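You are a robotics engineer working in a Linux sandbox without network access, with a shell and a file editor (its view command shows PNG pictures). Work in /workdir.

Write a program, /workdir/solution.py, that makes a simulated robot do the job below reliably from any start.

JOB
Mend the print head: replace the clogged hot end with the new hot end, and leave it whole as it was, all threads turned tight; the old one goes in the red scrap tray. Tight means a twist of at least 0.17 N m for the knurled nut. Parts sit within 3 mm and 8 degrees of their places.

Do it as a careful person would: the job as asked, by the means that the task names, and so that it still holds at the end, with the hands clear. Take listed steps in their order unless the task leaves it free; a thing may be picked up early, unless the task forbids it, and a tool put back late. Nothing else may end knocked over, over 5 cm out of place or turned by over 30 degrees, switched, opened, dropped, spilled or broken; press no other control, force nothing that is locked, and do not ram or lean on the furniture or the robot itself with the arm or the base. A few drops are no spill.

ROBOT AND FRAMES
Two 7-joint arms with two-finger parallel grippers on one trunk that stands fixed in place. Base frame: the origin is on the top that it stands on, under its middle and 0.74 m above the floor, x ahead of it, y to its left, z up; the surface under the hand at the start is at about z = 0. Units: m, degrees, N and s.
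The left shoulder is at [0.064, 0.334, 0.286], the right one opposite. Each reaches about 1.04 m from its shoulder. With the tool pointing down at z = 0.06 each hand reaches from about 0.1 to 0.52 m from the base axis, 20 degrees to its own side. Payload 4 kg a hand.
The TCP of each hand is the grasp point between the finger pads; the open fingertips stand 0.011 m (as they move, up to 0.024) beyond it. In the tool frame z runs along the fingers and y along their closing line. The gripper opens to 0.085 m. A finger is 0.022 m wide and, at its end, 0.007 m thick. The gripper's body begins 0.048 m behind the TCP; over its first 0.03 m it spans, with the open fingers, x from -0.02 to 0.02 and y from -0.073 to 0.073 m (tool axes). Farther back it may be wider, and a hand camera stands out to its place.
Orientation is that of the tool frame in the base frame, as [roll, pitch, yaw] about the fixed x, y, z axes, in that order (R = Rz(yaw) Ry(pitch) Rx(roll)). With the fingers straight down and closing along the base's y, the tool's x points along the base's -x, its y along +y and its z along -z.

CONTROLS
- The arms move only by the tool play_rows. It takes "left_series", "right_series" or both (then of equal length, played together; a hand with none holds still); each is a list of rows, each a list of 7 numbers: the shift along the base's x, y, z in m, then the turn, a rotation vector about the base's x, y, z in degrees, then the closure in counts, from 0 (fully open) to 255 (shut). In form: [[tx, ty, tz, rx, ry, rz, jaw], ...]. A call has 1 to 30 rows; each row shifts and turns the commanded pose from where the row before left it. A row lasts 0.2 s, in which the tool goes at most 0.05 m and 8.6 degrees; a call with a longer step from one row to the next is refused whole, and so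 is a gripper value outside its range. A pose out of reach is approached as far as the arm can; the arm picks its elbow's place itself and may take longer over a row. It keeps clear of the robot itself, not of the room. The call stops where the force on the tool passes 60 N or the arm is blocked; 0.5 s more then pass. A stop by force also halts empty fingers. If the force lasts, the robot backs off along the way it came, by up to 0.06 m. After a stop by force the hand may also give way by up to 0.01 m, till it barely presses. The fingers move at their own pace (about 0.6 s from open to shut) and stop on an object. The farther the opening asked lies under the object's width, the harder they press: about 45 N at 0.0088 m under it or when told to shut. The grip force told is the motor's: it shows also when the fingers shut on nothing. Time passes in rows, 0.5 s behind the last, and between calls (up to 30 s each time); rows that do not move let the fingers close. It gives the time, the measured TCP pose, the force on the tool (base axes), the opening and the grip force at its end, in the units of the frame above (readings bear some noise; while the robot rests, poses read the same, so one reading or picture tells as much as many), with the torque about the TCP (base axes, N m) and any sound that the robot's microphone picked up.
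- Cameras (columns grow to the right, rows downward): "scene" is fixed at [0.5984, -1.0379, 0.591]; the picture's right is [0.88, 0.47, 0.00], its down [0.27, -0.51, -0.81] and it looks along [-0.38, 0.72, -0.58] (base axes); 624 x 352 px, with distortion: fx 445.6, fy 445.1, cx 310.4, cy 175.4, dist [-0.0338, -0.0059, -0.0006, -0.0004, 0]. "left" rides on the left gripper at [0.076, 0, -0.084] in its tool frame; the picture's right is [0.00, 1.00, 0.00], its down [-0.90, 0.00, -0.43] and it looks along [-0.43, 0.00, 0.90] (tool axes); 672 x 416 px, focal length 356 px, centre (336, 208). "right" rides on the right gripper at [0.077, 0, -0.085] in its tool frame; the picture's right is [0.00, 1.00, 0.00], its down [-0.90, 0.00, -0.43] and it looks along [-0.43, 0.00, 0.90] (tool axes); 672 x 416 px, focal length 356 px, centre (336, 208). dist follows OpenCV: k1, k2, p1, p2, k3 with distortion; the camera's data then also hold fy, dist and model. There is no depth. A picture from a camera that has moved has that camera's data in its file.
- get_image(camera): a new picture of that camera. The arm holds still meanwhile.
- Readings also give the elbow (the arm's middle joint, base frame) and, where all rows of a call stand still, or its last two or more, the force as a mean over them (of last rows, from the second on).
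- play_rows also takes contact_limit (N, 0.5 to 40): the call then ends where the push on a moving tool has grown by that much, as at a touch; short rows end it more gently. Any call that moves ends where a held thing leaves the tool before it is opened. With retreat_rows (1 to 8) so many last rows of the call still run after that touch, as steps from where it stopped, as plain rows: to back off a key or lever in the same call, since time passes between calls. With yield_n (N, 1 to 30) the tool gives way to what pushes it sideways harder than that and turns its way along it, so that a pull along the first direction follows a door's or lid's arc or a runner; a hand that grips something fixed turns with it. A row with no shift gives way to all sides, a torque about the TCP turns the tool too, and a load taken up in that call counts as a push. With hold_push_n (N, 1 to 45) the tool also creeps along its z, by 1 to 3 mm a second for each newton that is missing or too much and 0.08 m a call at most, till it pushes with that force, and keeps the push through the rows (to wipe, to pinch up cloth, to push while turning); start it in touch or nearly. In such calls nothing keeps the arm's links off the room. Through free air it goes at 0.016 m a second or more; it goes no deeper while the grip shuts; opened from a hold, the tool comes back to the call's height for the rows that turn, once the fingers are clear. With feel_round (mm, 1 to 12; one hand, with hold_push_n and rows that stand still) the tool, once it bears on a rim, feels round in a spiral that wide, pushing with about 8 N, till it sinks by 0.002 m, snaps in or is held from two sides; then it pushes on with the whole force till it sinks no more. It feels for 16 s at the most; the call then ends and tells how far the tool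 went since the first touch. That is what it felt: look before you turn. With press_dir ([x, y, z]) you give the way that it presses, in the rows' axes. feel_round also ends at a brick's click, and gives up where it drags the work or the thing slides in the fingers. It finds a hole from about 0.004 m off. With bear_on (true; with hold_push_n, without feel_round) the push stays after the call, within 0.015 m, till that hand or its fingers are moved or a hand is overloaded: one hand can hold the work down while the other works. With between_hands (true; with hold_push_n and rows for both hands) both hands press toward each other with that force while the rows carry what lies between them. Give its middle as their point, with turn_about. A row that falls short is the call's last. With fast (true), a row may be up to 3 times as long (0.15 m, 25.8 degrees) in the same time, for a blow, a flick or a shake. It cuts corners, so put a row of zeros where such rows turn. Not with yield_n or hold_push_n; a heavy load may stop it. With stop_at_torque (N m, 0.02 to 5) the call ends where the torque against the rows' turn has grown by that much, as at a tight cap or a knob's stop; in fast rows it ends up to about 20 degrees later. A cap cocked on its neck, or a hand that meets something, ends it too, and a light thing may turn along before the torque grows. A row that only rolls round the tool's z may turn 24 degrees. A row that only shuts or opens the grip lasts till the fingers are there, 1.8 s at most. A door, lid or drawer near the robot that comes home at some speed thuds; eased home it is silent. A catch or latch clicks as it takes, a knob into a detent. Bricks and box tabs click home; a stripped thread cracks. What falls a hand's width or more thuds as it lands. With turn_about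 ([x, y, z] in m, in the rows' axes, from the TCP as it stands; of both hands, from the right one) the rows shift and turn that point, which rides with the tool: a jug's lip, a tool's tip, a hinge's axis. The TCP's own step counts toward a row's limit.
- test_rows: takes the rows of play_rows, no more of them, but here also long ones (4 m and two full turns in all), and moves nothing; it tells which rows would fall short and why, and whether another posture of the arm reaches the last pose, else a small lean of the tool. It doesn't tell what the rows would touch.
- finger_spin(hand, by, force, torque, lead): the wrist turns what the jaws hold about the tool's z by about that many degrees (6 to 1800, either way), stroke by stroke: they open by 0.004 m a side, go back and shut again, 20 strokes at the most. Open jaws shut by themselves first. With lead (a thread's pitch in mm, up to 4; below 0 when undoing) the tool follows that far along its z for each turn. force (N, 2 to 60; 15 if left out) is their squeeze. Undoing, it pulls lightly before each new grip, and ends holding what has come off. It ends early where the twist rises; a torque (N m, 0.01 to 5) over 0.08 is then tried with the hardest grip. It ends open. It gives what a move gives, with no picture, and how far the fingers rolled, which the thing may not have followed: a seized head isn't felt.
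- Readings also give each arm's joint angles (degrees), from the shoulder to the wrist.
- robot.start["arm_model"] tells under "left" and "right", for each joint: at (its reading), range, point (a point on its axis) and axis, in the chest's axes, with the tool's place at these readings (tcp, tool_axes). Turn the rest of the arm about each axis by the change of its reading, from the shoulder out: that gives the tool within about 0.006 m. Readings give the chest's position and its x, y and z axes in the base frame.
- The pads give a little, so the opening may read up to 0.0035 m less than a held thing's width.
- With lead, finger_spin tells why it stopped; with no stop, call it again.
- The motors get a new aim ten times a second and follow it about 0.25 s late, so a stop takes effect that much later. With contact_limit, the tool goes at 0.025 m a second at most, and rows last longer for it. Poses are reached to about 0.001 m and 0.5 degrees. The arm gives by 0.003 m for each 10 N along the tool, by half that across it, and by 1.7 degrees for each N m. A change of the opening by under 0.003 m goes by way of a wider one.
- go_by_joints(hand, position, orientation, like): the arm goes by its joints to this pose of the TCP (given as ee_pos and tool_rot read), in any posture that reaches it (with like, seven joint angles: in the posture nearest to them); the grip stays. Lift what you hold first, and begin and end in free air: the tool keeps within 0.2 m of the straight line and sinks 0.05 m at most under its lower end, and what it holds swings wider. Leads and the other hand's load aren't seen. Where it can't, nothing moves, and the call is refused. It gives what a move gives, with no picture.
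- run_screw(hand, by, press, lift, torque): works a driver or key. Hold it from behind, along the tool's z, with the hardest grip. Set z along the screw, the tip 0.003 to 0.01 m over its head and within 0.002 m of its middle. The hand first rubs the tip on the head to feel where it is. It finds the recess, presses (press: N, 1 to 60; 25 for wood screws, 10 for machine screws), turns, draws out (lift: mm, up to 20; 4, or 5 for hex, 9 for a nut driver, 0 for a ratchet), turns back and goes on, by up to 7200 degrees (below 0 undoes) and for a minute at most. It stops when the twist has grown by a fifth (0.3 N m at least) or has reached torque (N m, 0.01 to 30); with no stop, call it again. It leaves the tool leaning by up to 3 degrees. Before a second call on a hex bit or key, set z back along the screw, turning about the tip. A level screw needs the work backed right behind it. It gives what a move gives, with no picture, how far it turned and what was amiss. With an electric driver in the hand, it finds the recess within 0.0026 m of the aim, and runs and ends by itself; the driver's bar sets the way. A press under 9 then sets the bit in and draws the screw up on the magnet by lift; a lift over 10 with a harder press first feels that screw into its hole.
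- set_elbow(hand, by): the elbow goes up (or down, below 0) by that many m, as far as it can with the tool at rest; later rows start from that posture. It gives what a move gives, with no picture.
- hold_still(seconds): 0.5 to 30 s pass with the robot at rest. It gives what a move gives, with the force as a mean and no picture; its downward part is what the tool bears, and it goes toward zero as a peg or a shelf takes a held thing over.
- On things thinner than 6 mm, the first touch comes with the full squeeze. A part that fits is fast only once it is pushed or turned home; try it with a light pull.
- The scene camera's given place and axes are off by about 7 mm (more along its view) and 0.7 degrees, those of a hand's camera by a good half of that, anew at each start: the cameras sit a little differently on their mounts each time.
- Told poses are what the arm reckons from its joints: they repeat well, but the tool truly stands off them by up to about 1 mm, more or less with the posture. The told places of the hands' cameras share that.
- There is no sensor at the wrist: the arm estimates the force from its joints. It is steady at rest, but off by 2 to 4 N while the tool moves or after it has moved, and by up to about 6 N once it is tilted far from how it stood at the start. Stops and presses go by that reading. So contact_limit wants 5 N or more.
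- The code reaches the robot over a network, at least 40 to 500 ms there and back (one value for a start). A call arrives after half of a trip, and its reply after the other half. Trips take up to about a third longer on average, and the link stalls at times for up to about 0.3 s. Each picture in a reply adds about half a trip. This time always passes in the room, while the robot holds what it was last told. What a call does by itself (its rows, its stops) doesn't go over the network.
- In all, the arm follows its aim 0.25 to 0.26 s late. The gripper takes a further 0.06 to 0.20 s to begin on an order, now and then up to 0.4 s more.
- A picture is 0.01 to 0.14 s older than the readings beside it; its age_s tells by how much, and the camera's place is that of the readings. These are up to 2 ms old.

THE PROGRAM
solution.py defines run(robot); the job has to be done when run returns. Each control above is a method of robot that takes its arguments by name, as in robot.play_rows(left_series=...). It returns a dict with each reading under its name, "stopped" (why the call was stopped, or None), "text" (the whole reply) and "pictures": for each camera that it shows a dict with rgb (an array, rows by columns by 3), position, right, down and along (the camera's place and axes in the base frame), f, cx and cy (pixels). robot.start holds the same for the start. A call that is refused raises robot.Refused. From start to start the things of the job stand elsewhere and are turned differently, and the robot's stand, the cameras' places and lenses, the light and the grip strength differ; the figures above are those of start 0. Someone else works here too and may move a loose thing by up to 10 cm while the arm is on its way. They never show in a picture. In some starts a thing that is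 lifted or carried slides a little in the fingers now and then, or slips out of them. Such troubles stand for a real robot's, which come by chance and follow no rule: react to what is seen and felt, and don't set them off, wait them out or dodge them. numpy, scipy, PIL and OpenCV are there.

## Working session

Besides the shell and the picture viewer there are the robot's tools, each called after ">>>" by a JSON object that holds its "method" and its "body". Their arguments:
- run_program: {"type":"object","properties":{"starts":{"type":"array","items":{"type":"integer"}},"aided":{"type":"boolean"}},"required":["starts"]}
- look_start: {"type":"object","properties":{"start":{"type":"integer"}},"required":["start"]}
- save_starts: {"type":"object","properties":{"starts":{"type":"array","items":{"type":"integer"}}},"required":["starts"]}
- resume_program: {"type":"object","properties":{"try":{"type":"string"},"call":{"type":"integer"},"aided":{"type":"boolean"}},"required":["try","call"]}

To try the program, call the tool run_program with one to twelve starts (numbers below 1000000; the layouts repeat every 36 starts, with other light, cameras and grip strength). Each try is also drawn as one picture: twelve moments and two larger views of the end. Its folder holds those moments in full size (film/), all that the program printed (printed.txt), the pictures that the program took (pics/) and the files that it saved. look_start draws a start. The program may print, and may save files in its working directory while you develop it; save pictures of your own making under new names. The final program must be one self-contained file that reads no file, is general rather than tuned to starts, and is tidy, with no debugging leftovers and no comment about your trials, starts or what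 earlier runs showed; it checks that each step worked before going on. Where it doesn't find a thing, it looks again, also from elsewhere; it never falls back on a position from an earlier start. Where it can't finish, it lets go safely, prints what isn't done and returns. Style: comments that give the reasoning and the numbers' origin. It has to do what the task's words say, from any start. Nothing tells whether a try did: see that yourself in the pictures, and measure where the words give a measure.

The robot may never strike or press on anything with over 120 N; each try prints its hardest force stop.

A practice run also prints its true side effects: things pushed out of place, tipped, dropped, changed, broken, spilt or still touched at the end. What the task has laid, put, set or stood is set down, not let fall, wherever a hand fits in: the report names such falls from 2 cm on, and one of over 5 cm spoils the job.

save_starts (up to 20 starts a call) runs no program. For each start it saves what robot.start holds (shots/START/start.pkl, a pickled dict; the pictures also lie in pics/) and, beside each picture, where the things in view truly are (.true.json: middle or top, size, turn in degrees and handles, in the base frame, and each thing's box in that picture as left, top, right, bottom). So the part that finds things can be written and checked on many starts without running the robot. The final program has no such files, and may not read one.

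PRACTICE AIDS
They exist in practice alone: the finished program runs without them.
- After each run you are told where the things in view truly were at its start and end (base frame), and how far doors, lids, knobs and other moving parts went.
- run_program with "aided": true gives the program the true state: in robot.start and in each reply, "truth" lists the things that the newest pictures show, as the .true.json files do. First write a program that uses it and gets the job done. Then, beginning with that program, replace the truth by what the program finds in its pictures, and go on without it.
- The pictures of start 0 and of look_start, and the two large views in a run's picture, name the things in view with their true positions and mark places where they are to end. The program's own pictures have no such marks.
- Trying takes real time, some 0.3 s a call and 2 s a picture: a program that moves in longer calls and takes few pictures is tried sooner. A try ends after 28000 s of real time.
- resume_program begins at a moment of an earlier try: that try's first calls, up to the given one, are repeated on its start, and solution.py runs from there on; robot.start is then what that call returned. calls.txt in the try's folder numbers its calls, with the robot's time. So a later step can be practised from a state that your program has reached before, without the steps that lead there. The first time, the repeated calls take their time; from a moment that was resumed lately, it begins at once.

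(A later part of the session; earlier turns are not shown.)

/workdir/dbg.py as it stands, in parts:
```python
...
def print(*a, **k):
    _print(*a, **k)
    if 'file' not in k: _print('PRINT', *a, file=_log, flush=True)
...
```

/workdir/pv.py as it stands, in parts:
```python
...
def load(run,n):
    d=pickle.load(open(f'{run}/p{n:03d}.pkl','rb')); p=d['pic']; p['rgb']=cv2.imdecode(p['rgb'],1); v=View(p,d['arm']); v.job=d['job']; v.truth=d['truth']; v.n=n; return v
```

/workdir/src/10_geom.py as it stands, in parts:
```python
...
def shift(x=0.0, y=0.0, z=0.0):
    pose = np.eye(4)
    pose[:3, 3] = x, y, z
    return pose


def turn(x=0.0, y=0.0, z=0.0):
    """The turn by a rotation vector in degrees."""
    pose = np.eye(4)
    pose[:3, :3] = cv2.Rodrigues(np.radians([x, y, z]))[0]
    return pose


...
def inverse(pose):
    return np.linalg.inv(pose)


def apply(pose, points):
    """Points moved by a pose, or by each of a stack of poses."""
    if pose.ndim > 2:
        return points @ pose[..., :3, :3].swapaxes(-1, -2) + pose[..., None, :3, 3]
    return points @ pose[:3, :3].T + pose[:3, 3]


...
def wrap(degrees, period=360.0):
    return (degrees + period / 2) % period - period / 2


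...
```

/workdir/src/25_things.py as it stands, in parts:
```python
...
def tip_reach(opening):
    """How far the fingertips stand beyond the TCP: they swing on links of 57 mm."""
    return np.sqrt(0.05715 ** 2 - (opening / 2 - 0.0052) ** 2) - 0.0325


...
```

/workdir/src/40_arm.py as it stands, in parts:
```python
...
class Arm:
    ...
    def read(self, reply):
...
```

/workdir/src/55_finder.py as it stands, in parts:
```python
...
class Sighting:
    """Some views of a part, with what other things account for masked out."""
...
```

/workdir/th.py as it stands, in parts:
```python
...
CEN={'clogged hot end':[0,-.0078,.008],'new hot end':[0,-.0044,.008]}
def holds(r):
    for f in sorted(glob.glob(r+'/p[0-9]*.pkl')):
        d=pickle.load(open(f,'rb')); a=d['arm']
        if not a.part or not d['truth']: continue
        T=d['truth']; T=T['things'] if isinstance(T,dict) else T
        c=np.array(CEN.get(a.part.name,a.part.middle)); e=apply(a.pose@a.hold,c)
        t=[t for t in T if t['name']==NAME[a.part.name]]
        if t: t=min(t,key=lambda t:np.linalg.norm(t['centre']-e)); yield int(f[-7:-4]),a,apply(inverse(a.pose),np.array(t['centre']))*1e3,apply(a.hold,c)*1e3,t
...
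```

```bash
cd /workdir && cat src/60_handler.py
```

```text
# ---------------------------------------------------------------------------
# Picking up, carrying and putting down
# ---------------------------------------------------------------------------

class Goal:
    """Poses in which a part may be put down, their costs, the arms that may do it, and
    whether the grip has to be square: upright and in the part's middle."""

    def __init__(self, poses, costs, arms, square=False):
        self.poses, self.costs = poses[np.isfinite(costs)], costs[np.isfinite(costs)]
        self.arms, self.square = arms, square


class Handler:
    def __init__(self, arms, room, mover, finder):
        self.arms, self.room, self.mover, self.finder = arms, room, mover, finder

    def holder(self, part):
        return next((arm for arm in self.arms if arm.part is part), None)

    def account_for(self, part):
        if part.pose is None and not self.holder(part):
            self.finder.search(part)

    def efforts(self, arm, part, poses, grips):
        return self.room.effort(arm, poses[:, None] @ grips, part.opening, part)

    def stopover(self, part, goal, attitudes=(UPRIGHT,)):
        """The places on the table from which a part can be taken on to a goal."""
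        poses, costs = [], []
        for attitude in attitudes:
            spots, crowding = self.room.spots(part, attitude)
            onward = np.full(len(spots), np.inf)
            for arm in goal.arms:
                grips = part.grips(attitude, [0] if goal.square else LEANS)
                give = (self.efforts(arm, part, goal.poses, grips) + goal.costs[:, None]).min(axis=0, initial=np.inf)
                take = self.efforts(arm, part, spots, grips[np.isfinite(give)])
                onward = np.c_[onward, take + give[np.isfinite(give)]].min(axis=1)
            poses.append(spots)
            costs.append(onward + crowding + 4 * apart(spots, self.room.head))
        return Goal(np.vstack(poses), np.concatenate(costs), self.arms)

    def stages(self, part, goal):
        """The goal, then ever longer ways to it: by a change of grip or arm on the table, by
        two of them, and by standing on its edge first, which turns a part over."""
        yield goal
        for attitudes in ([UPRIGHT], [UPRIGHT], ON_EDGE):
            goal = self.stopover(part, goal, attitudes)
            yield goal

    def bring(self, part, goal):
        """Carries a part until one hand holds it and can put it at the goal: (arm, pose there)."""
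        for _ in range(6):
            to_choose_grip, to_choose_place = itertools.tee(self.stages(part, goal))
            arm = self.holder(part) or self.fetch(part, to_choose_grip)
            self.finder.measure_hold(arm)
            stage, pose = self.choose_place(arm, to_choose_place)
            if stage is goal:
                return arm, pose
            self.set_down(arm, pose)
        raise Trouble(f'no fitting grip on the {part.name} came about')

    def first_leg(self, part, pose, stages):
        """(arm, grip, stage, pose there) for the first carry of a part that lies in this pose."""
        takes = []
        for arm, slide in itertools.product(self.arms, (0, 0.01, -0.01) if part.shape is not NUT else [0]):
            for lean in LEANS:
                grips = part.grips(pose, [lean], slide)
                efforts = self.room.effort(arm, pose @ grips, part.opening, part) + 150 * abs(slide)
                takes += [(effort, arm, grip, lean, slide) for effort, grip in zip(efforts, grips) if effort < np.inf]
        for stage in stages if takes else ():
            legs = []
            for effort, arm, grip, lean, slide in takes:
                if arm in stage.arms and len(stage.poses) and not (stage.square and (lean or slide)):
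                    costs = effort + stage.costs + self.room.effort(arm, stage.poses @ grip, part.opening, part)
                    legs.append((-costs.min(), arm, grip, stage, stage.poses[costs.argmin()]))
            if any(np.isfinite(leg[0]) for leg in legs):
                return best_first(legs)[0][1:]
        raise Trouble(f'no hand can take the {part.name} where it lies')

    def keep_free(self, part, pose, goal):
        """Thinks a part's way to its goal through, so that nothing is laid where it needs room."""
        stage, stages = None, self.stages(part, goal)
        while stage is not goal:
            stages, these = itertools.tee(stages)
            _, grip, stage, there = self.first_leg(part, pose, these)
            balls = np.vstack([hand_balls(part.opening), part.balls(inverse(grip))])
            for tool in (pose @ grip, there @ grip):
                self.room.kept_free = np.vstack([self.room.kept_free, np.c_[apply(tool, balls[:, :3]), balls[:, 3]]])
            pose = there

    def choose_place(self, arm, stages):
        for stage in stages:
            if arm in stage.arms and len(stage.poses) and (not stage.square or arm.part.held_square(arm.hold)):
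                tools = stage.poses @ inverse(arm.hold)
                costs = stage.costs + self.room.effort(arm, tools, arm.part.opening)
                costs += angle_between(tools, arm.pose) / 300
                if np.isfinite(costs.min()):
                    return stage, stage.poses[costs.argmin()]
        raise Trouble(f'there is no place for the {arm.part.name} as it is held')

    def fetch(self, part, stages):
        """Picks a part up, after a fresh look at it, and returns the arm that has it."""
        self.account_for(part)
        arm, grip, _, _ = self.first_leg(part, part.pose, stages)
        planned = part.pose
        arm.set_jaw(max(part.opening, 0.05))
        self.finder.check(arm, part, planned @ grip)
        if apart(planned, part.pose) > 0.01 or np.isinf(self.room.effort(arm, part.pose @ grip, part.opening, part)):
            raise Trouble(f'the {part.name} has moved')
        self.straddle(arm, part, part.pose @ grip)
        arm.open_to(0)
        if abs(arm.opening - part.width) > 0.004:    # the pads give by up to 3.5 mm
            self.let_go(arm, part)
            raise part.lost('was missed by the fingers')
        self.lift(arm, part, inverse(grip))
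        return arm

    def headroom(self, part, pose):
        """How far a part, or the open fingers, must rise from there to be clear of it and the studs."""
        heights = apply(pose, part.shape.corners)[:, 2]
        top = STUD_TIP_Z * MM if apart(pose, self.room.head) < 0.06 else 0
        return max(top, heights.max()) - heights.min() + 0.004

    def straddle(self, arm, part, tool):
        """Lowers the open fingers on both sides of a part."""
        above = raised(tool, self.headroom(part, part.pose))
        arm.set_jaw(part.opening)
        self.mover.travel(arm, above, tool)
        arm.settle(above)
        if arm.move(tool, 4 * MM, contact_limit=TOUCH + 2) and arm.pose[2, 3] > tool[2, 3] + 2 * MM:
            arm.move(above)
            raise part.lost('does not let the fingers down beside it')
        arm.settle(tool)

    def lift(self, arm, part, hold):
        rise = self.headroom(part, part.pose) + 0.002
        arm.part, arm.hold, part.pose = part, hold, None
        free = self.way_out(arm)
        if arm.play(paced(line, [arm.pose, free, raised(free, rise)], 4 * MM), contact_limit=15):
            part.pose = arm.pose @ hold
            self.let_go(arm, part)
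            raise Trouble(f'the {part.name} is caught')

    def way_out(self, arm):
        """Where the hand goes first with a part: a little aside, if it lies under the carriage plate's edge."""
        if (arm.pose @ arm.hold)[2, 3] > 0.026:
            return raised(arm.pose, 2 * MM)
        steps = np.vstack([(0, 0)] + [circle(radius * MM, corners=12) for radius in (5, 10, 20)])
        tools = np.array([shift(*step, 2 * MM) for step in steps]) @ arm.pose
        return tools[clearances(self.room.blocks(), tools, arm.balls()).min(axis=0).clip(max=4 * MM).argmax()]

    def let_go(self, arm, part):
        arm.part = None
        arm.open_to(max(part.opening, min(arm.opening + 0.008, WIDE_OPEN)))
        arm.move(raised(arm.pose, self.headroom(part, part.pose)), 0.008)

    def set_down(self, arm, pose, last_look=None):
        """Lowers the held part until it is felt to stand, and lets go."""
        part, tool = arm.part, pose @ inverse(arm.hold)
        self.mover.travel(arm, raised(tool, 0.025), tool)
        view = self.finder.measure_hold(arm)
        if last_look:
            last_look(view)
        gap = apply(arm.pose @ arm.hold, part.shape.corners)[:, 2].min() - apply(pose, part.shape.corners)[:, 2].min()
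        tool = raised(arm.pose, -gap)
        if self.lower(arm, tool) > 4 * MM:
            arm.move(raised(arm.pose, 0.03), 0.008)
            self.room.felt.append(block(shift(*pose[:2, 3]), 15, 15, 5))
            raise Trouble(f'something lies where the {part.name} was to go')
        part.pose = lying(part.shape, pose, apply(arm.pose @ arm.hold, (part.shape.low + part.shape.high) / 2),
                          apply(pose, part.shape.corners)[:, 2].min())
        self.let_go(arm, part)

    def set_aside(self, arm):
        """Lays the held part on the nearest bare table."""
        spots, crowding = self.room.spots(arm.part)
        self.set_down(arm, self.choose_place(arm, [Goal(spots, crowding + 5 * apart(spots, arm.pose), [arm])])[1])

    def lower(self, arm, tool, step=3 * MM):
        """Goes down to a touch at about this pose, and tells how far above it the hand stopped.

        A stop comes 0.25 s late and each mm beyond a touch adds 3 N, so the end is taken slowly.
        """
        if not arm.move(raised(tool, 3 * MM), step, contact_limit=TOUCH):
            arm.move(raised(arm.pose, -0.009), 0.8 * MM, contact_limit=TOUCH)
        return arm.pose[2, 3] - tool[2, 3]
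```

```bash
cd /workdir && cat src/70_job.py dbg.py mk.sh lg.sh sub.py
```

```text
# ---------------------------------------------------------------------------
# The job
# ---------------------------------------------------------------------------

PITCH = 0.8                # mm: the studs are M5
THREAD_START = 5 * MM      # a nut's collar is unthreaded, so it drops on to this far above its seat
SNUG, TIGHT = 0.25, 0.36   # N m; twice the 0.17 asked for, as the twist is only estimated
FORK_HEIGHT = 9 * MM       # a hot end first meets its seat this far above it


class Job:
    def __init__(self, robot):
        self.robot = robot
        self.arms = [Arm(robot, 'left'), Arm(robot, 'right')]
        self.room = Room(self.arms)
        self.mover = Mover(self.arms, self.room)
        self.finder = Finder(self.room, self.mover)
        self.handler = Handler(self.arms, self.room, self.mover, self.finder)
        self.worker = None    # the arm that works on the head
        for arm in self.arms:
            view = View(robot.start['pictures'][arm.name], arm)
            arm.mount = rough_mount([view])
            calibrate(arm, [view])

    def steps(self):
        """(what, method, arguments...) in the leaflet's order. Each can be begun again after trouble."""
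        room = self.room
        stack = [room.guard, room.fan, room.clamp]
        return ([('find the things', self.survey), ('measure the head', self.measure_head),
                 ('find ways for the hot ends', self.plan_ahead)]
                + [(f'take off the {part.name}', self.take_off, part) for part in room.nuts + stack]
                + [('see how the hot end lies', self.find_old), ('scrap the clogged hot end', self.scrap_old)]
                + [(f'fit the {part.name}', self.fit, part) for part in [room.new] + stack[::-1]]
                + [(f'screw on the {nut.name}', self.screw_on, nut) for nut in room.nuts]
                + [(f'tighten the {nut.name}', self.tighten, nut) for nut in room.nuts]
                + [('look it all over', self.inspect)])

    def survey(self):
        """Finds the head, the leaflet, bare table, the tray and the new hot end from high up."""
        room = self.room
        scene = View(self.robot.start['pictures']['scene'])
        in_scene = [pose for _, pose in find_heads(scene)[:2]]
        # Failing the scene camera, the hands look round between the trunk and where they began.
        for guess in in_scene + [shift(*0.6 * np.array(self.robot.start[f'{arm.name}_ee_pos'])) for arm in self.arms]:
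            self.share_work(guess)
            views = list(self.mover.look_round(guess[:3, 3]))
            self.worker.mount = rough_mount(views)
            calibrate(self.worker, views)
            heads = best_first(entry for view in views for entry in find_heads(view))
            if heads and heads[0][0] > 0.5:
                break
        else:
            raise Trouble('the print head was not found')
        room.set_head(calibrate(self.worker, views, heads[0][1]))
        self.share_work(room.head)
        # The scene camera's told place is off by centimetres at the table; the head shows by how much.
        if in_scene and apart(room.head, in_scene[0]) < 0.08:
            scene.told = shift(*(room.head - in_scene[0])[:3, 3]) @ scene.told
        likeness, leaflet = find_leaflet(views + [scene], room.head[:3, 3])
        if likeness < 0.8:
            raise Trouble('the leaflet, which the hands must avoid, was not found')
        room.leaflet = leaflet
        room.bare = BareTable(views, room.head, room.posts(self.worker))
        self.finder.find_tray(itertools.chain(views, self.finder.wide_views(room.head)))
        found = best_first(entry for view in views for entry in self.finder.glimpses(room.new, view, STANDING))
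        room.new.last_seen = room.head
        if found and found[0][0] > 0.5:
            room.new.pose = room.new.plainest(found[0][1])
        self.handler.account_for(room.new)

    def share_work(self, head):
        """The arm that is at ease over the head works on it; the other swings out if it is in the way."""
        self.worker = self.mover.nearer_arm(head[:3, 3])
        for arm in self.arms:
            if arm is not self.worker and apart(arm.rest_pose(), head) < 0.4:
                arm.rest_azimuth, arm.resting = np.copysign(80, arm.shoulder[1]), False

    def views_of_head(self):
        """Three close views from all round: errors of the mount then stand apart from the head's place."""
        arm, middle = self.worker, apply(self.room.head, UP * 0.06)
        return [self.mover.look_at(arm, middle, downward(bearing(middle - arm.shoulder) + twist), backs=(0.08, 0.12))
                for twist in arm.nearest_first((-110, 0, 110))]

    def measure_head(self):
        views = self.views_of_head()
        for _ in range(2):
            self.room.set_head(calibrate(self.worker, views, self.room.head))
        if min(view.support(HEAD, self.room.head, view.fingers) for view in views) < 0.45:
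            self.survey()
            raise Trouble('the close views of the head do not agree')
        self.room.set_head(min((self.room.head @ turn(z=yaw) for yaw in (0, 180)),
                               key=lambda head: nozzle_brightness(views, head)))

    def seat_goal(self, part):
        return Goal(part.seat[None], np.zeros(1), [self.worker], square=True)

    def tray_goal(self):
        """The tray's floor is 4 mm thick."""
        poses = self.room.tray @ np.array([lying(OLD_HOT_END, turn(z=yaw), place, 0.004) for yaw in range(0, 360, 15)
                                           for place in itertools.product((0, -0.015, 0.015), repeat=2)])
        margins = self.room.margin_in_tray(poses)
        return Goal(poses, np.where(margins > 0.006, -50 * margins, np.inf), self.arms)

    def plan_ahead(self):
        """Little of the table is in reach of both arms, and the hot ends change hands there."""
        room = self.room
        for part in room.parts[:-2]:    # the head will be open by then
            part.pose = None
        try:
            self.handler.keep_free(room.old, room.new.seat, self.tray_goal())
            self.handler.keep_free(room.new, room.new.pose, self.seat_goal(room.new))
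        finally:
            room.set_head(room.head)

    def take_off(self, part):
        """Takes a part off the head and lays it where it is easy to take up again."""
        self.handler.account_for(part)
        if part.on_stud():
            self.unscrew(part)
        self.handler.set_down(*self.handler.bring(part, self.handler.stopover(part, self.seat_goal(part))))

    def straddle_nut(self, nut, twist):
        """Strokes are about 150 degrees long, so the wrist begins wound the other way."""
        axis = nut.seat[:3, 3]
        tool = shift(*axis) @ downward(bearing(axis - self.worker.shoulder) + twist)
        self.handler.straddle(self.worker, nut, at_height(tool, nut.pose[2, 3] + nut.tip_gap + tip_reach(nut.width)))

    def unscrew(self, nut):
        """Ends with the nut in the hand. Its six turns take three calls."""
        arm = self.worker
        self.straddle_nut(nut, -20)
        for _ in range(4):
            arm.spin(by=-1800, force=30, lead=-PITCH)
            if 'come off' in arm.stopped:
                arm.set_jaw(0)
                return self.handler.lift(arm, nut, inverse(nut.grips(UPRIGHT, [0])[0]))
        self.handler.let_go(arm, nut)
        self.finder.check(arm, nut, arm.pose)
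        raise Trouble(f'the {nut.name} has not come off')

    def find_old(self):
        """The old hot end shows which way round the new one has to lie."""
        room, arm = self.room, self.worker
        seat = raised(room.head, HOT_END_Z * MM)
        view = self.mover.look_at(arm, apply(seat, room.old.middle), arm.pose, room.old, (0.09, 0.13))
        sighting = Sighting(room, room.old, [view])
        likeness, pose = best_first(sighting.fitted(seat @ turn(z=yaw), [1, 1, 0, 0, 0, 1]) for yaw in (0, 180))[0]
        room.old.pose = pose
        if likeness < RECOGNISED and not self.finder.examine(room.old, apply(seat, room.old.middle)):
            raise room.old.lost('was not seen in the head')
        room.new.seat = seat @ turn(z=0 if angle_between(room.old.pose, seat) < 90 else 180)

    def scrap_old(self):
        room, old = self.room, self.room.old
        arm, pose = self.handler.bring(old, self.tray_goal())

        def tray_is_there(view):
            self.finder.check_tray(view)
            if room.margin_in_tray(pose) < 0.003 or arm.pose is not view.tool:
                raise Trouble('the tray has moved')

        self.handler.set_down(arm, pose, tray_is_there)
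        self.check_scrapped(arm)

    def check_scrapped(self, arm):
        self.finder.check_tray(self.finder.check(arm, self.room.old, arm.pose))
        if self.room.margin_in_tray(self.room.old.pose) < -0.002:
            raise self.room.old.lost('is not in the tray')

    def insert(self, part, pose):
        """Lowers a part to this pose in the head and keeps hold of it.

        The studs' chamfers take up 1.4 mm. If it stands on something all the same, it is
        lifted, measured again and tried in a ring round the aim.
        """
        arm, _ = self.handler.bring(part, self.seat_goal(part))
        clear = self.handler.headroom(part, pose)
        meets = FORK_HEIGHT if part is self.room.new else STUD_TIP_Z * MM - pose[2, 3]
        self.mover.travel(arm, raised(pose @ inverse(arm.hold), clear + 0.006))
        for offset in [(0, 0), (0, 0), *circle(1 * MM, corners=6)]:
            self.finder.measure_hold(arm)
            if not part.held_square(arm.hold):
                break
            tool = pose @ shift(*offset) @ inverse(arm.hold)
            if not arm.home_in(raised(tool, meets + 1 * MM)) and self.handler.lower(arm, tool, 1.5 * MM) < 2 * MM:
                part.pose = pose
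                return
            arm.move(at_height(arm.pose, max(arm.pose[2, 3], tool[2, 3] + meets) + 0.007), 4 * MM)
        # A new grip from the table is a fresh start.
        self.handler.set_aside(arm)
        raise Trouble(f'the {part.name} did not go in')

    def fit(self, part):
        self.handler.account_for(part)
        if not part.seated():
            self.insert(part, part.seat)
            self.handler.let_go(self.worker, part)
        self.finder.check(self.worker, part, self.worker.pose)
        if not part.seated():
            raise part.lost('does not sit in its place')

    def screw_on(self, nut):
        arm = self.worker
        self.handler.account_for(nut)
        if nut.on_stud():
            self.straddle_nut(nut, 120)
        else:
            self.insert(nut, raised(nut.seat, THREAD_START))
            arm.part = None    # the stud has it between the strokes
        for _ in range(4):
            resisted = arm.spin(by=1800, lead=PITCH, torque=SNUG)
            if resisted or arm.pose[2, 3] - tip_reach(nut.width) < nut.seat[2, 3] + 1 * MM:
                break
        nut.pose = nut.seat
        self.handler.let_go(arm, nut)
        self.finder.check(arm, nut, arm.pose)
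        if not nut.seated():
            if resisted and nut.on_stud():    # it has started crooked
                self.unscrew(nut)
            raise Trouble(f'the {nut.name} is not down on the guard')

    def tighten(self, nut):
        """Tight is what twice in a row meets the full twist, the second time within 30 degrees."""
        arm = self.worker
        self.handler.account_for(nut)
        self.straddle_nut(nut, 90)
        tight = all(arm.spin(by=by, lead=PITCH, torque=TIGHT) for by in (720, 30))
        self.handler.let_go(arm, nut)
        if not tight:
            raise Trouble(f'the {nut.name} is not tight yet')

    def inspect(self):
        room, views = self.room, self.views_of_head()
        for part in room.nuts + [room.guard]:
            likeness, part.pose = Sighting(room, part, views).fitted(part.pose, [1, 1, 1, 2, 2, 2])
            if likeness < RECOGNISED or not part.seated():
                raise Trouble(f'the {part.name} does not sit in its place')

    def attempt(self, action, *arguments):
        for _ in range(6):
            try:
                return action(*arguments)
            except Trouble as trouble:
                print(f'Trying again: {trouble}.')
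        return action(*arguments)

    def withdraw(self):
        """Puts down whatever is still held and takes both hands out of the way."""
        for arm in sorted(self.arms, key=lambda arm: arm.resting):
            if arm.part:
                self.handler.set_aside(arm)
            self.mover.rest(arm)


def run(robot):
    job = Job(robot)
    steps = job.steps()
    try:
        while steps:
            job.attempt(*steps[0][1:])
            steps.pop(0)
        print('The print head is mended and the clogged hot end is in the scrap tray.')
    except (Trouble, robot.Refused) as trouble:
        print(f'Given up: {trouble}. Not done: {"; ".join(step[0] for step in steps)}.')
    try:
        job.attempt(job.withdraw)
    except (Trouble, robot.Refused) as trouble:
        print(f'The hands are not clear: {trouble}.')


# ======================= development hooks =======================
import pickle, time, os, sys, traceback
RESUME = None
np.set_printoptions(suppress=True)
_log = open('log.txt', 'w')
def log(*a): print(*a, file=_log, flush=True)
def ps(T):
    return 'None' if T is None else '%s y%.1f t%.1f' % ((T[:3, 3] * 1000).round(1).tolist(), bearing(T[:, 0]), tilt(T))
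def hs(H):
    R = H @ turn(x=180); return '%s lean %.1f roll %.1f' % ((H[:3, 3] * 1000).round(2).tolist(), np.degrees(np.arctan2(R[0, 2], R[2, 2])), np.degrees(np.arcsin(R[1, 2])))
class Spy:
    def __init__(s, r): s.r = r; s.start = r.start; s.Refused = r.Refused; s.n = 0; s.t = 0; s.truth = None; s.pics = 0
    def __reduce__(s): return (_spy, ())
    def __getattr__(s, n):
        if n.startswith('__'): raise AttributeError(n)
        def f(**k):
            o = getattr(s.r, n)(**k); s.n += 1; s.t = o.get('time') or s.t; s.last = o
            if n == 'get_image': s.truth = o.get('truth'); s.pics += 1; s.pic = o['pictures'][k['camera']]
            else:
                ex = [x for x in o['text'].split('\n') if not x.startswith(('left_', 'right_', 'chest', 'time', 'every row')) and 'joints allow' not in x]
                h = k.get('hand') or ('left' if 'left_series' in k else 'right')
                if ex: log('      #%d t%.0f %s' % (s.n, s.t, n), '; '.join(ex).replace("the force on the tool changed by as much as was asked; the commanded pose now lies on the row's line, as far along as the tool got", 'touch')[:260], *([o[h + '_ee_pos'], 'w', o[h + '_grip_width'], 'F', o[h + '_force'], 'T', o[h + '_wrist_torque']] if 'left_force' in o else []))
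            return o
        return f
def _spy(): return SPY
def hook(owner, name, after=None, before=None):
    old = owner[name] if isinstance(owner, dict) else getattr(owner, name)
    def new(*a, **k):
        if before: before(*a, **k)
        t0 = time.process_time(); r = old(*a, **k)
        if after: after(r, time.process_time() - t0, *a, **k)
        return r
    new.__name__ = name
    owner.__setitem__(name, new) if isinstance(owner, dict) else setattr(owner, name, new)
def _pic(v, dt, arm):
    v.n = SPY.pics; p = dict(SPY.pic); p['rgb'] = cv2.imencode('.png', p['rgb'])[1]
    pickle.dump(dict(pic=p, job=JOB, arm=arm, truth=SPY.truth), open('p%03d.pkl' % v.n, 'wb'))
hook(Arm, 'picture', _pic)
def _fit(r, dt, s, pose, *a):
    if len(s.views) == 1: log('      tracked p%d like %.2f (ov %.2f sup %.2f) moved %s %.1f deg' % (s.views[0].n, r[0], s.overlap(r[1]), s.support(r[1]), ((r[1] - pose)[:3, 3] * 1000).round(1), angle_between(r[1], pose)))
hook(Sighting, 'tracked', _fit)
hook(Finder, 'measure_hold', lambda r, dt, s, arm, *a: log('    hold', arm.part.name, hs(arm.hold)))
hook(Finder, 'check', lambda r, dt, s, arm, part, *a: log('    check', part.name, ps(part.pose), '| seat', ps(None if part.seat is None else inverse(part.seat) @ part.pose)))
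hook(Finder, 'examine', lambda r, dt, s, part, pt: log('    examine p%d' % SPY.pics, part.name, pt.round(3), r, ps(part.pose), 'cpu %.1f' % dt))
hook(Finder, 'check_tray', lambda r, dt, s, v: log('    tray', ps(s.room.tray)))
hook(Arm, 'home_in', lambda r, dt, arm, g: log('    homed', r, ((arm.pose - g)[:3, 3] * 1000).round(1)))
hook(Finder, 'find_tray', lambda r, dt, s, v: log('    tray', ps(s.room.tray)))
def _lab(r, dt, s, part, pose, view):
    if part.shape is FAN and tilt(pose) < 20: log('    label', [round(float(hub_label(view, pose @ turn(z=y)) @ s.fan_label), 2) for y in range(0, 360, 90)])
hook(Finder, 'by_label', _lab)
hook(Handler, 'first_leg', lambda r, dt, s, part, pose, *a: log('    grip', part.name, r[0].name, r[0].posture(pose @ r[1]).round(2), 'to', ps(r[3]), 'cpu %.1f' % dt))
hook(Handler, 'choose_place', lambda r, dt, s, arm, *a: log('    place', ps(r[1]), len(r[0].poses), 'cpu %.1f' % dt))
hook(Handler, 'lower', lambda r, dt, s, arm, tool, *a: log('    lower short %.1f off %s F %s' % (r * 1000, ((arm.pose - tool)[:2, 3] * 1000).round(1), arm.force)))
hook(Handler, 'lift', before=lambda s, arm, part, hold: log('    lift', part.name, 'w', arm.opening, hs(hold)))
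hook(globals(), 'find_leaflet', lambda r, dt, *a: log('    leaflet %.2f' % r[0], ps(r[1]), 'cpu %.1f' % dt))
hook(globals(), 'calibrate', lambda r, dt, arm, views, head=None: r is None or log('    head', ps(r), 'mount', (arm.mount[:3, 3] * 1000).round(1), 'sup', [round(v.support(HEAD, r, v.fingers), 2) for v in views]))
_print = print
def print(*a, **k):
    _print(*a, **k)
    if 'file' not in k: _print('PRINT', *a, file=_log, flush=True)
_shapes = {k: v for k, v in globals().items() if isinstance(v, Shape)}
def _shape(k): return _shapes[k]
Shape.__reduce__ = lambda s: (_shape, ([k for k, v in _shapes.items() if v is s][0],))
import types
_m = types.ModuleType('sol'); sys.modules['sol'] = _m
for _k, _v in list(globals().items()):
    if getattr(_v, '__module__', None) == __name__ and isinstance(_v, (type, types.FunctionType)): _v.__module__ = 'sol'; setattr(_m, _k, _v)
_init, _steps, _attempt, _run = Job.__init__, Job.steps, Job.attempt, run
def init(s, robot):
    global JOB
    if RESUME: s.__dict__.update(pickle.load(open(RESUME, 'rb')).__dict__); s.room.arms = s.arms; s.room.__dict__.pop('posts', 0)
    else: _init(s, robot); s.done = 0
    JOB = s
def attempt(s, action, *a):
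    log('STEP', s.done, action.__name__, *[p.name for p in a], 'call', SPY.n, 't %.0f' % SPY.t, 'cpu %.0f' % time.process_time())
    pickle.dump(s, open('job%02d.pkl' % s.done, 'wb'))
    r = _attempt(s, action, *a); s.done += 1
    return r
Job.__init__, Job.attempt, Job.steps = init, attempt, lambda s: _steps(s)[s.done:]
def run(robot):
    global SPY
    SPY = Spy(robot)
    try: _run(SPY)
    except SystemExit: pass
    except Exception: log(traceback.format_exc()); raise
    log('END call', SPY.n, 't %.0f' % SPY.t, 'cpu %.0f' % time.process_time())
#!/bin/bash
# usage: mk.sh [extra files]   builds solution.py with the development hooks
cd /workdir; cat src/*.py dbg.py "$@" > solution.py; cd /tmp && python3 -c "import sys; sys.path.insert(0,'/workdir'); import solution"
# usage: lg.sh run pattern before after [max]
grep -v "^      tracked p[0-9]* like 0.[6-9]" /workdir/runs/$1/log.txt | sed 's/play_rows stopped: stopped//; s/(left hand)//; s/(right hand)//; s/; the commanded pose is now the measured one//; s/ T \[.*//; s/ cpu [0-9.]*$//; s/^ *//; s/row \([0-9]*\)\(, [0-9]*\)* (row/(row/' | grep -m${5:-1} -B$3 -A$4 -E "$2" | cut -c1-210
def sub(p,a,b):
    import glob
    p=glob.glob(f'/workdir/src/{p}*')[0] if p.isdigit() else p
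    s=open(p).read(); assert s.count(a)==1,(p,a,s.count(a)); open(p,'w').write(s.replace(a,b))
```

```bash
cd /workdir && cat src/25_things.py | head -5; cat pv.py sh.py th.py; ls; ls runs | tail -20; ls runs/016_start44 | head -30
```

```text
ANY, PALE, DARK, YELLOW, TEAL, BLUE, RED, BROWN = range(1, 9)


def square(half):
    return rectangle(-half, half, -half, half)
"""helpers to load pictures of runs as Views"""
exec(open('/workdir/plan.py').read().split('def make')[0])
def load(run,n):
    d=pickle.load(open(f'{run}/p{n:03d}.pkl','rb')); p=d['pic']; p['rgb']=cv2.imdecode(p['rgb'],1); v=View(p,d['arm']); v.job=d['job']; v.truth=d['truth']; v.n=n; return v
"""sh.py size cols run:n[:part index][:f] ... draws the part as believed at the NEXT picture (or now with :0)"""
exec(open('pv.py').read())
ims=[]
for a in sys.argv[3:]:
    w=a.split(':'); r='runs/'+w[0].replace('_','_start'); v=load(r,int(w[1])); arm=v.arm
    if len(w)>2 and w[2].isdigit(): p=v.job.room.parts[int(w[2])]; T=p.pose if p.pose is not None else p.last_seen
    elif arm.part: p=arm.part; T=arm.pose@arm.hold
    else: p=SimpleNamespace(shape=CARRIAGE); T=v.job.room.head
    S=int(sys.argv[1]); im=cv2.resize(bgr(v),None,fx=S/416,fy=S/416,interpolation=cv2.INTER_AREA) if 'f' in w else draw(v,[(p.shape,T)],crop=S); cv2.putText(im,a,(3,12),0,.4,(255,0,255)); ims.append(im)
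sheet(ims,'m1',int(sys.argv[2]))
exec(open('pv.py').read())
np.set_printoptions(suppress=True,precision=1,linewidth=220)
NAME={'first nut':'knurled nut','second nut':'knurled nut','fan guard':'fan guard','fan':'head fan','clamp':'hot end clamp','clogged hot end':'clogged hot end','new hot end':'hot end'}
CEN={'clogged hot end':[0,-.0078,.008],'new hot end':[0,-.0044,.008]}
def holds(r):
    for f in sorted(glob.glob(r+'/p[0-9]*.pkl')):
        d=pickle.load(open(f,'rb')); a=d['arm']
        if not a.part or not d['truth']: continue
        T=d['truth']; T=T['things'] if isinstance(T,dict) else T
        c=np.array(CEN.get(a.part.name,a.part.middle)); e=apply(a.pose@a.hold,c)
        t=[t for t in T if t['name']==NAME[a.part.name]]
        if t: t=min(t,key=lambda t:np.linalg.norm(t['centre']-e)); yield int(f[-7:-4]),a,apply(inverse(a.pose),np.array(t['centre']))*1e3,apply(a.hold,c)*1e3,t
if sys.argv[0]=='th.py':
  for r in sorted(glob.glob(f'runs/{sys.argv[1]}*')):
    out=[]; last=None
    for n,a,tr,be,t in holds(r):
        ref=be if last is None or last[0]!=n-1 else last[1]
        if np.linalg.norm(tr-ref)>2.0: out.append('p%d %s %s%s'%(n,a.part.name[:7],(tr-ref),'*' if ref is be else ''))
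        last=n,tr
    print(r[5:],'; '.join(out))
  print(t)
cal0.pkl
cal1.pkl
dbg.py
dev.py
e1.py
e2.py
e3.py
e4.py
e5.py
e6.py
ins.py
lg.sh
lib0.py
m1.py
m2.py
m3.py
m4.py
meas.py
mk.sh
mont.py
pa.sh
pics
plan.py
pv.py
runs
sh.py
shots
solution.py
src
src_bak1
start0
sub.py
t1.py
t2.py
t3.py
t4.py
t5.py
t6.py
t7.py
tab.py
th.py
v
x1.py
x2.py
x3.py
015_start24
015_start25
015_start26
015_start27
015_start29
015_start31
015_start34
015_start35
016_start36
016_start38
016_start39
016_start44
016_start48
016_start50
016_start52
016_start62
016_start64
016_start66
016_start68
016_start69
calls.txt
film
film.png
job00.pkl
job01.pkl
job02.pkl
job03.pkl
job04.pkl
job05.pkl
job06.pkl
job07.pkl
job08.pkl
job09.pkl
job10.pkl
log.txt
p001.pkl
p002.pkl
p003.pkl
p004.pkl
p005.pkl
p006.pkl
p007.pkl
p008.pkl
p009.pkl
p010.pkl
p011.pkl
p012.pkl
p013.pkl
p014.pkl
p015.pkl
```

View /workdir/start0/pics/000_scene.png

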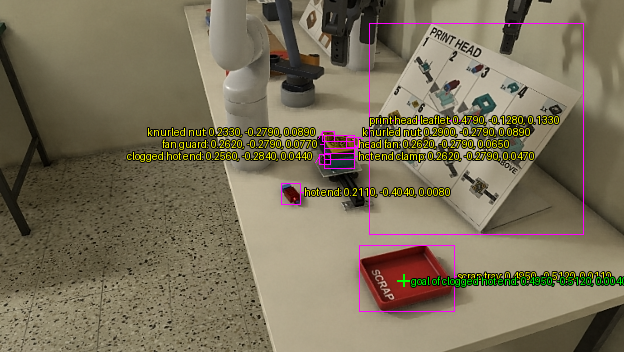

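```bash
cd /workdir && python3 th.py 016 2>&1 | cut -c1-900; cat plan.py | head -40
```

```text
016_start36 
016_start38 
016_start39 
016_start44 p10 second  [ 1.8 -0.2  2. ]; p31 clogged [-6.1  0.2  5.5]*
016_start48 p8 first n [-0.6 -0.5  3.5]*
016_start50 
016_start52 p8 first n [ 0.  -0.9  3. ]*
016_start62 p8 first n [ 0.2 -1.1  1.7]*; p10 second  [ 0.3 -1.3  1.8]; p16 fan [-2.2  0.8 -0.5]*
016_start64 
016_start66 
016_start68 p10 second  [ 0.1 -0.3  3.3]; p30 new hot [-1.4 -0.7 -1.8]*
016_start69 
{'name': 'knurled nut', 'centre': [0.289, -0.279, 0.119], 'size': [0.024, 0.024, 0.014], 'yaw': 86.0, 'tilt': 1, 'foot_top_z': [0.112, 0.126]}
"""Offline check of the planner: a kinematic stand-in for the robot, and no vision."""
import sys,glob,os,time,io,contextlib
from dev import *
os.chdir('/tmp'); exec(compile(''.join(open(f).read() for f in sorted(glob.glob('/workdir/src/*.py'))),'solution','exec')); os.chdir('/workdir')
import types; sys.modules['sol']=sys.modules['__main__']
def _spy(): return None
def _shape(k): return globals()[k]
def make(i):
    s=pickle.load(open(f'shots/{i}/start.pkl','rb')); th=truth(i); job=Job.__new__(Job); job.robot=SimpleNamespace(start=s)
    job.arms=[Arm(job.robot,'left'),Arm(job.robot,'right')]; room=job.room=Room(job.arms); job.mover=Mover(job.arms,room); job.finder=Finder(room,job.mover); job.handler=Handler(job.arms,room,job.mover,job.finder)
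    room.set_head(tpose(th['head fan'])); job.share_work(room.head); room.leaflet=tpose(th['print head leaflet'])@shift(y=-.0965)
    room.tray=tpose(th['scrap tray']) if i!=12 else shift(.08,-.183)@turn(z=-116); room.new.pose=tpose(th['hot end'])@shift(y=.0044)
    room.bare=pickle.load(open(f'v/bare{i}.pkl','rb'))
    return job
def stub():
    def play(a,path,**k): a.resting=False; a.pose=path[-1]; a.opening=a.part.width if a.part else max(WIDE_OPEN*(1-a.jaw/255),getattr(a,'w',0) if a.jaw>250 else 0); ROWS[0]+=len(path); return False
    def can(a,path,*o):
        s=a.strain(np.array(path)).max()
        if s>1.3: OUT.append('[path strain %.2f]'%s)
        return True
    Arm.play=play; Arm.can_follow=can; Arm.wait=lambda a:None; Arm.picture=lambda a:SimpleNamespace(tool=a.pose)
    def spin(a,by,**k): a.stopped='come off' if by<0 else ''; a.pose=a.pose@turn(z=np.sign(by)*min(130,abs(by)/10)); return by>0
    Arm.spin=spin; Finder.check=lambda s,arm,part,like:s.mover.look_at(arm,apply(part.pose,part.middle),like,part); Finder.measure_hold=lambda s,a:a.picture(); Finder.check_tray=lambda s,v:None
    def lower(s,arm,tool,step=0): arm.pose=tool; return 0
    Handler.lower=lower; cg,cp=Handler.first_leg,Handler.choose_place
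    def choose_grip(s,part,pose,st):
        r=cg(s,part,pose,st); arm,g=r[:2]; arm.w=part.width; T=pose@g; OUT.append('%s:%s%d(%.1f)'%(part.name[:3],arm.name[0].upper(),round(180-tilt(T)),s.room.effort(arm,T,part.opening,part))); return r
    def choose_place(s,arm,st):
        stage,p=cp(s,arm,st); OUT.append('>%d,%d'%tuple(p[:2,3]*100) if len(stage.poses)>1 else '>'); return stage,p
    Handler.first_leg,Handler.choose_place=choose_grip,choose_place
    def find_old(j): j.room.old.pose=j.room.new.seat=raised(j.room.head,.036)
    Job.find_old=find_old
OUT=[]; ROWS=[0]
if __name__=='__main__' and len(sys.argv)>1:
    stub()
    for i in ([i for i in range(int(sys.argv[2]),36,2) if os.path.exists(f'v/bare{i}.pkl')] if sys.argv[1]=='all' else map(int,sys.argv[1:])):
        job=make(i); OUT.clear(); t0=time.time(); b=io.StringIO()
        with contextlib.redirect_stdout(b):
            try:
                for st in job.steps()[2:-1]:
```

```bash
cd /workdir && cat > h1.py <<'EOF'
exec(open('th.py').read())
import collections
data=[]
for r in sorted(glob.glob('runs/016*')):
    last=None
    for n,a,tr,be,t in holds(r):
        if last is None or last[0]!=n-1: nom=a.hold.copy()
        last=n,tr
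        data.append((r,n,nom,tr,t))
pickle.dump(data,open('v/holds.pkl','wb')); print(len(data)); print({t['name']:t['size'] for *_,t in data})
EOF
python3 h1.py
cat > h2.py <<'EOF'
exec(open('th.py').read())
import collections
data=pickle.load(open('v/holds.pkl','rb'))
res=collections.defaultdict(list)
def lean(H): R=H@turn(x=180); return np.degrees(np.arctan2(R[0,2],R[2,2]))
for r,n,nom,tr,t in data:
    v=load(r,n); a=v.arm; p=a.part; c=np.array(CEN.get(p.name,p.middle))
    S=Sighting(v.job.room,p,[v]); pivot=v.tool@shift(z=tip_reach(a.opening)-0.005); out=[*(apply(nom,c)*1e3-tr)[[0,2]]]
    for k,sp in enumerate(([1,0.2,0.2,0.2,0.3,0.2],[2,.2,2,.3,3,.3])):
        l,T=(S.tracked if k else S.fitted)(v.tool@nom,sp,pivot); H=inverse(v.tool)@T
        out+=[l*100,*(apply(H,c)*1e3-tr)[[0,2]],wrap(lean(H)-lean(nom))]
    res[p.name[-5:] if 'hot' not in p.name else p.name].append(out)
    if out[6]-out[2]>4 or out[2]<55: print(r,n,p.name,np.array(out))
for k,v in res.items():
    v=np.array(v); print(k,len(v)); print('  med',np.median(v,0)); print('  sd ',v.std(0))
EOF
time python3 h2.py
```

```text
319
{'knurled nut': [0.024, 0.024, 0.014], 'fan guard': [0.05, 0.05, 0.009], 'head fan': [0.05, 0.05, 0.015], 'hot end clamp': [0.052, 0.052, 0.022], 'clogged hot end': [0.022, 0.076, 0.016], 'hot end': [0.022, 0.068, 0.016]}
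runs/016_start36 10 second nut [ 0.6 -0.6 71.5  1.2 -0.5  0.  77.9  0.8  0.4  0.9]
runs/016_start36 11 second nut [ 0.2 -0.9 73.4  0.7 -0.8  0.  83.   1.4 -1.4  6.6]
runs/016_start36 19 clamp [-1.   0.3 78.1 -1.5  0.5  0.3 85.  -1.8  1.   0.7]
runs/016_start36 20 clamp [-0.4 -0.1 75.6 -0.9  0.3  0.2 85.7 -1.4  1.   0.2]
runs/016_start36 45 fan guard [ 1.2 -0.1 82.4  0.8  0.1  0.2 87.1  0.3  0.9 -0. ]
runs/016_start36 57 second nut [-0.6 -0.3 73.2 -0.1 -0.2  0.  80.4 -1.   1.2 -0.3]
runs/016_start36 58 second nut [-1.3 -1.1 76.  -0.9 -1.   0.  81.5 -1.6  0.1  0. ]
runs/016_start38 11 second nut [-0.3  0.  78.1 -0.6  0.  -0.  82.3 -0.8  0.  -1.3]
runs/016_start38 19 clamp [-0.1 -0.5 80.3  0.5 -0.2  0.3 86.9  0.2  0.2  1. ]
runs/016_start38 20 clamp [ 0.4 -0.7 75.3  0.7 -0.4  0.3 85.8  0.4  0.3  0.8]
runs/016_start38 31 new hot end [-0.9 -0.9 68.  -1.4 -0.9  0.1 86.6 -0.4  0.3  2. ]
runs/016_start38 36 new hot end [ 0.3 -1.5 82.3  0.9 -1.5 -0.2 86.3  1.5 -2.4 -0.5]
runs/016_start38 40 new hot end [ 0.4 -1.3 81.4  1.  -1.4 -0.2 85.9  1.7 -2.5 -0.4]
runs/016_start38 53 new hot end [ 0.2  0.  84.4 -0.1 -0.1 -0.1 88.9  2.  -2.7  1.5]
runs/016_start38 54 new hot end [-0.2 -0.1 83.5 -0.5 -0.2 -0.1 88.6  1.3 -2.5  1.2]
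runs/016_start38 55 new hot end [-0.1  0.5 82.9 -0.5  0.4 -0.  87.1  1.4 -1.9  1.3]
runs/016_start44 10 second nut [-0.4 -3.2 71.4  1.4 -3.1 -0.  76.5  0.8 -1.6  0.6]
runs/016_start44 11 second nut [ 0.5 -2.7 70.7  2.3 -2.6 -0.  79.3  1.6 -1.3  3.8]
runs/016_start44 31 clogged hot end [ 6.1 -5.5 51.2  6.1 -5.5  0.  64.9 -2.1  3.7  8.6]
runs/016_start44 32 clogged hot end [ 6.  -5.1 53.5  6.2 -5.1  0.  66.4  7.6 -8.2 15.4]
runs/016_start50 8 first nut [-0.4 -1.2 69.5  0.3 -1.1  0.  76.2 -0.1 -0.1  0.8]
runs/016_start50 9 first nut [-0.9 -1.8 70.4 -0.3 -1.7  0.  80.1 -1.8  0.9  0. ]
runs/016_start50 13 fan guard [-0.5  0.7 88.4 -1.2  0.5 -0.1 92.6 -0.7 -0.2  0.5]
runs/016_start50 55 new hot end [ 0.5  0.3 71.4  1.   0.3  0.1 83.1  1.  -1.7  0.2]
runs/016_start50 57 new hot end [ 0.3  0.1 69.7  1.1  0.2  0.1 85.5  1.4 -2.7  0.9]
runs/016_start50 58 new hot end [ 0.3  0.8 68.2  1.1  0.8  0.  85.8  1.4 -2.   1. ]
runs/016_start50 59 new hot end [ 0.3  0.8 68.9  1.1  0.9  0.1 85.7  1.5 -2.1  1.1]
runs/016_start50 60 new hot end [ 0.2  1.  69.7  1.   1.   0.1 87.4  1.5 -2.   1.2]
runs/016_start50 61 new hot end [ 0.4  0.7 69.6  1.2  0.8  0.1 85.   1.  -1.5  0.4]
runs/016_start50 62 new hot end [-0.2  0.6 69.   0.6  0.7  0.1 85.9  1.  -2.2  1. ]
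runs/016_start50 63 new hot end [ 0.6  1.1 69.1  1.4  1.1  0.1 85.7  1.8 -1.8  1. ]
runs/016_start50 64 new hot end [ 0.3  0.6 71.6  0.8  0.6  0.1 83.1  0.8 -1.5  0.2]
runs/016_start50 71 new hot end [ 0.1 -0.7 82.3  0.  -0.7  0.  87.2  1.6 -2.6  1.5]
runs/016_start50 72 new hot end [-0.2 -0.8 82.6 -0.2 -0.8  0.  87.2  1.4 -2.8  1.6]
runs/016_start50 93 first nut [ 0.2 -0.8 74.6  0.2 -0.7  0.  81.3  1.  -1.7  6. ]
runs/016_start50 94 first nut [ 0.8 -0.5 74.8  0.8 -0.4  0.  79.5  1.6 -1.5  6.1]
runs/016_start50 96 first nut [ 0.  -0.7 76.3  0.  -0.7  0.  82.   0.8 -1.7  5.4]
runs/016_start50 97 first nut [ 0.3  0.2 76.   0.3  0.2  0.  81.4  1.1 -0.9  5.5]
runs/016_start50 99 first nut [ 1.1  0.6 75.6  0.6  0.6 -0.  82.7  2.7 -2.2  6.7]
runs/016_start50 100 first nut [ 1.1  0.5 76.3  0.6  0.5 -0.  82.4  2.7 -2.3  6.7]
runs/016_start50 101 first nut [ 1.1  0.5 75.6  0.6  0.5 -0.  82.7  2.7 -2.3  6.7]
runs/016_start50 102 first nut [ 1.1  0.5 75.7  0.6  0.5 -0.  82.6  2.7 -2.3  6.7]
runs/016_start50 103 first nut [ 0.1  0.5 76.4 -0.4  0.5 -0.  82.7  1.7 -2.3  6.7]
runs/016_start50 104 first nut [ 1.1  0.5 75.7  0.6  0.5 -0.  81.9  1.3 -0.7  5. ]
runs/016_start50 105 first nut [ 1.1  0.5 76.7  0.6  0.5 -0.  81.8  1.3 -0.7  5. ]
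runs/016_start52 9 first nut [ 1.4 -2.3 70.8  2.8 -2.3 -0.  80.1  2.3 -1.2  3.6]
runs/016_start52 10 second nut [ 0.7 -2.5 70.9  2.3 -2.4 -0.  75.6  1.5 -0.5  1.2]
runs/016_start52 11 second nut [ 1.4 -3.2 73.8  3.  -3.2 -0.  81.   2.5 -1.8  6.3]
runs/016_start62 9 first nut [ 1.  -1.8 76.6  1.3 -1.7  0.  82.1  1.6 -2.3  5. ]
runs/016_start62 10 second nut [ 0.6 -3.6 71.3  1.6 -3.5  0.  75.6  1.  -2.4  1. ]
runs/016_start62 11 second nut [-0.3 -2.8 71.2  0.5 -2.7 -0.  79.9  0.1 -1.7  5.5]
runs/016_start62 33 new hot end [-0.6  0.2 75.7 -0.9  0.2  0.2 80.4 -1.6  3.5 -0.5]
runs/016_start64 8 first nut [-0.5 -1.4 71.1  0.1 -1.3  0.  75.7 -0.2 -0.7  0.6]
runs/016_start64 9 first nut [-0.5 -1.4 71.1  0.1 -1.3  0.  78.1  1.5 -3.   7.8]
runs/016_start64 10 first nut [-0.5 -1.4 70.7  0.1 -1.3  0.  78.3  1.5 -3.1  7.8]
runs/016_start64 11 first nut [-0.5 -1.4 71.2  0.1 -1.3  0.  78.9  1.5 -3.1  7.7]
runs/016_start64 13 first nut [-0.5 -1.4 71.1  0.1 -1.3  0.  78.5  1.5 -3.1  7.7]
runs/016_start64 14 first nut [-0.5 -1.4 71.8  0.1 -1.3  0.  76.  -0.2 -0.7  0.6]
runs/016_start66 9 first nut [-0.4 -2.  69.4  0.3 -1.9  0.  79.3  0.1 -1.3  4.2]
runs/016_start66 26 clogged hot end [ 0.4  0.7 50.9  1.5  0.7  0.  68.1 -0.8  0.5 -0.2]
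runs/016_start66 27 clogged hot end [ 0.5  0.6 61.2  1.6  0.6  0.  66.6  0.3 -3.1  5.7]
runs/016_start66 30 new hot end [ 0.3  1.1 84.1 -0.5  1.  -0.4 88.2 -0.2  0.6 -1. ]
runs/016_start66 31 new hot end [-0.5  1.2 78.8 -1.3  1.1 -0.2 85.   0.6 -1.4 -0.1]
runs/016_start66 35 new hot end [-1.1  0.2 79.8 -0.8  0.2 -0.2 85.2  1.  -2.1  0.6]
runs/016_start66 36 new hot end [-0.1  0.3 79.6  0.2  0.2 -0.2 85.   2.  -2.1  0.6]
runs/016_start66 50 new hot end [ 0.4 -0.8 83.3  0.6 -0.8 -0.  87.5  2.4 -3.   1.5]
runs/016_start66 51 new hot end [ 0.1 -0.4 83.   0.4 -0.4 -0.  87.2  1.9 -2.3  1.3]
runs/016_start66 60 new hot end [ 1.  -0.3 81.1  0.7 -0.4  0.  85.7  2.2 -2.3  1.4]
runs/016_start66 62 new hot end [ 0.8 -0.6 81.   0.4 -0.6  0.  85.1  2.1 -2.7  1.5]
runs/016_start68 10 second nut [-0.3 -2.9 69.7  1.2 -2.8 -0.  74.1  0.3 -1.   0.7]
runs/016_start68 11 second nut [-0.7 -2.8 72.3  0.9 -2.7 -0.  78.3  0.3 -1.7  3.7]
runs/016_start68 20 clamp [-0.2  0.1 84.1 -0.2  0.4  0.3 88.4 -0.5  0.8  0.2]
runs/016_start68 30 new hot end [ 1.4  1.8 61.   1.   1.8  0.1 82.2 -0.5  0.4  0.6]
runs/016_start68 31 new hot end [ 1.6  1.7 59.5  1.1  1.7  0.1 82.3 -0.4  0.4  0.4]
runs/016_start68 37 clamp [ 0.3 -0.5 80.6  0.5 -0.2  0.3 85.2  0.1  0.3  0.1]
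t nut 58
  med [ 0.3 -0.6 76.   0.3 -0.5 -0.  78.4  0.4 -0.7  0.4]
  sd  [0.6 1.4 2.8 0.9 1.4 0.  2.1 1.  1.2 3. ]
d nut 26
  med [ 0.1 -0.7 75.5  0.5 -0.7 -0.  78.5  0.1 -0.5  0. ]
  sd  [0.6 1.3 3.5 1.  1.3 0.  2.3 0.9 0.9 2.2]
guard 29
  med [ 0.1  0.  89.3 -0.1  0.1  0.  90.5 -0.2  0.2  0. ]
  sd  [0.6 0.6 2.2 0.5 0.5 0.2 1.9 0.4 0.5 0.4]
fan 30
  med [-0.  -0.  84.5 -0.2 -0.   0.1 85.   0.  -0.2  0.2]
  sd  [0.8 0.5 3.5 0.6 0.4 0.1 3.3 0.5 0.4 0.2]
clamp 30
  med [-0.   0.2 85.4 -0.4  0.3  0.2 86.4 -0.5  0.3  0.3]
  sd  [0.6 0.5 3.5 0.6 0.4 0.1 1.9 0.6 0.4 0.3]
clogged hot end 31
  med [-0.3  0.2 71.7 -0.3  0.2  0.  72.2  0.1 -0.5  0.5]
  sd  [1.8 1.4 6.8 1.8 1.4 0.1 3.5 1.5 1.7 3.1]
new hot end 115
  med [ 0.1 -0.3 82.4  0.1 -0.3 -0.  84.9  1.1 -1.6  0.7]
  sd  [0.6 0.7 4.9 0.6 0.7 0.1 2.1 0.8 1.  0.7]
real	0m24.381s
user	0m24.202s
sys	0m0.480s
```

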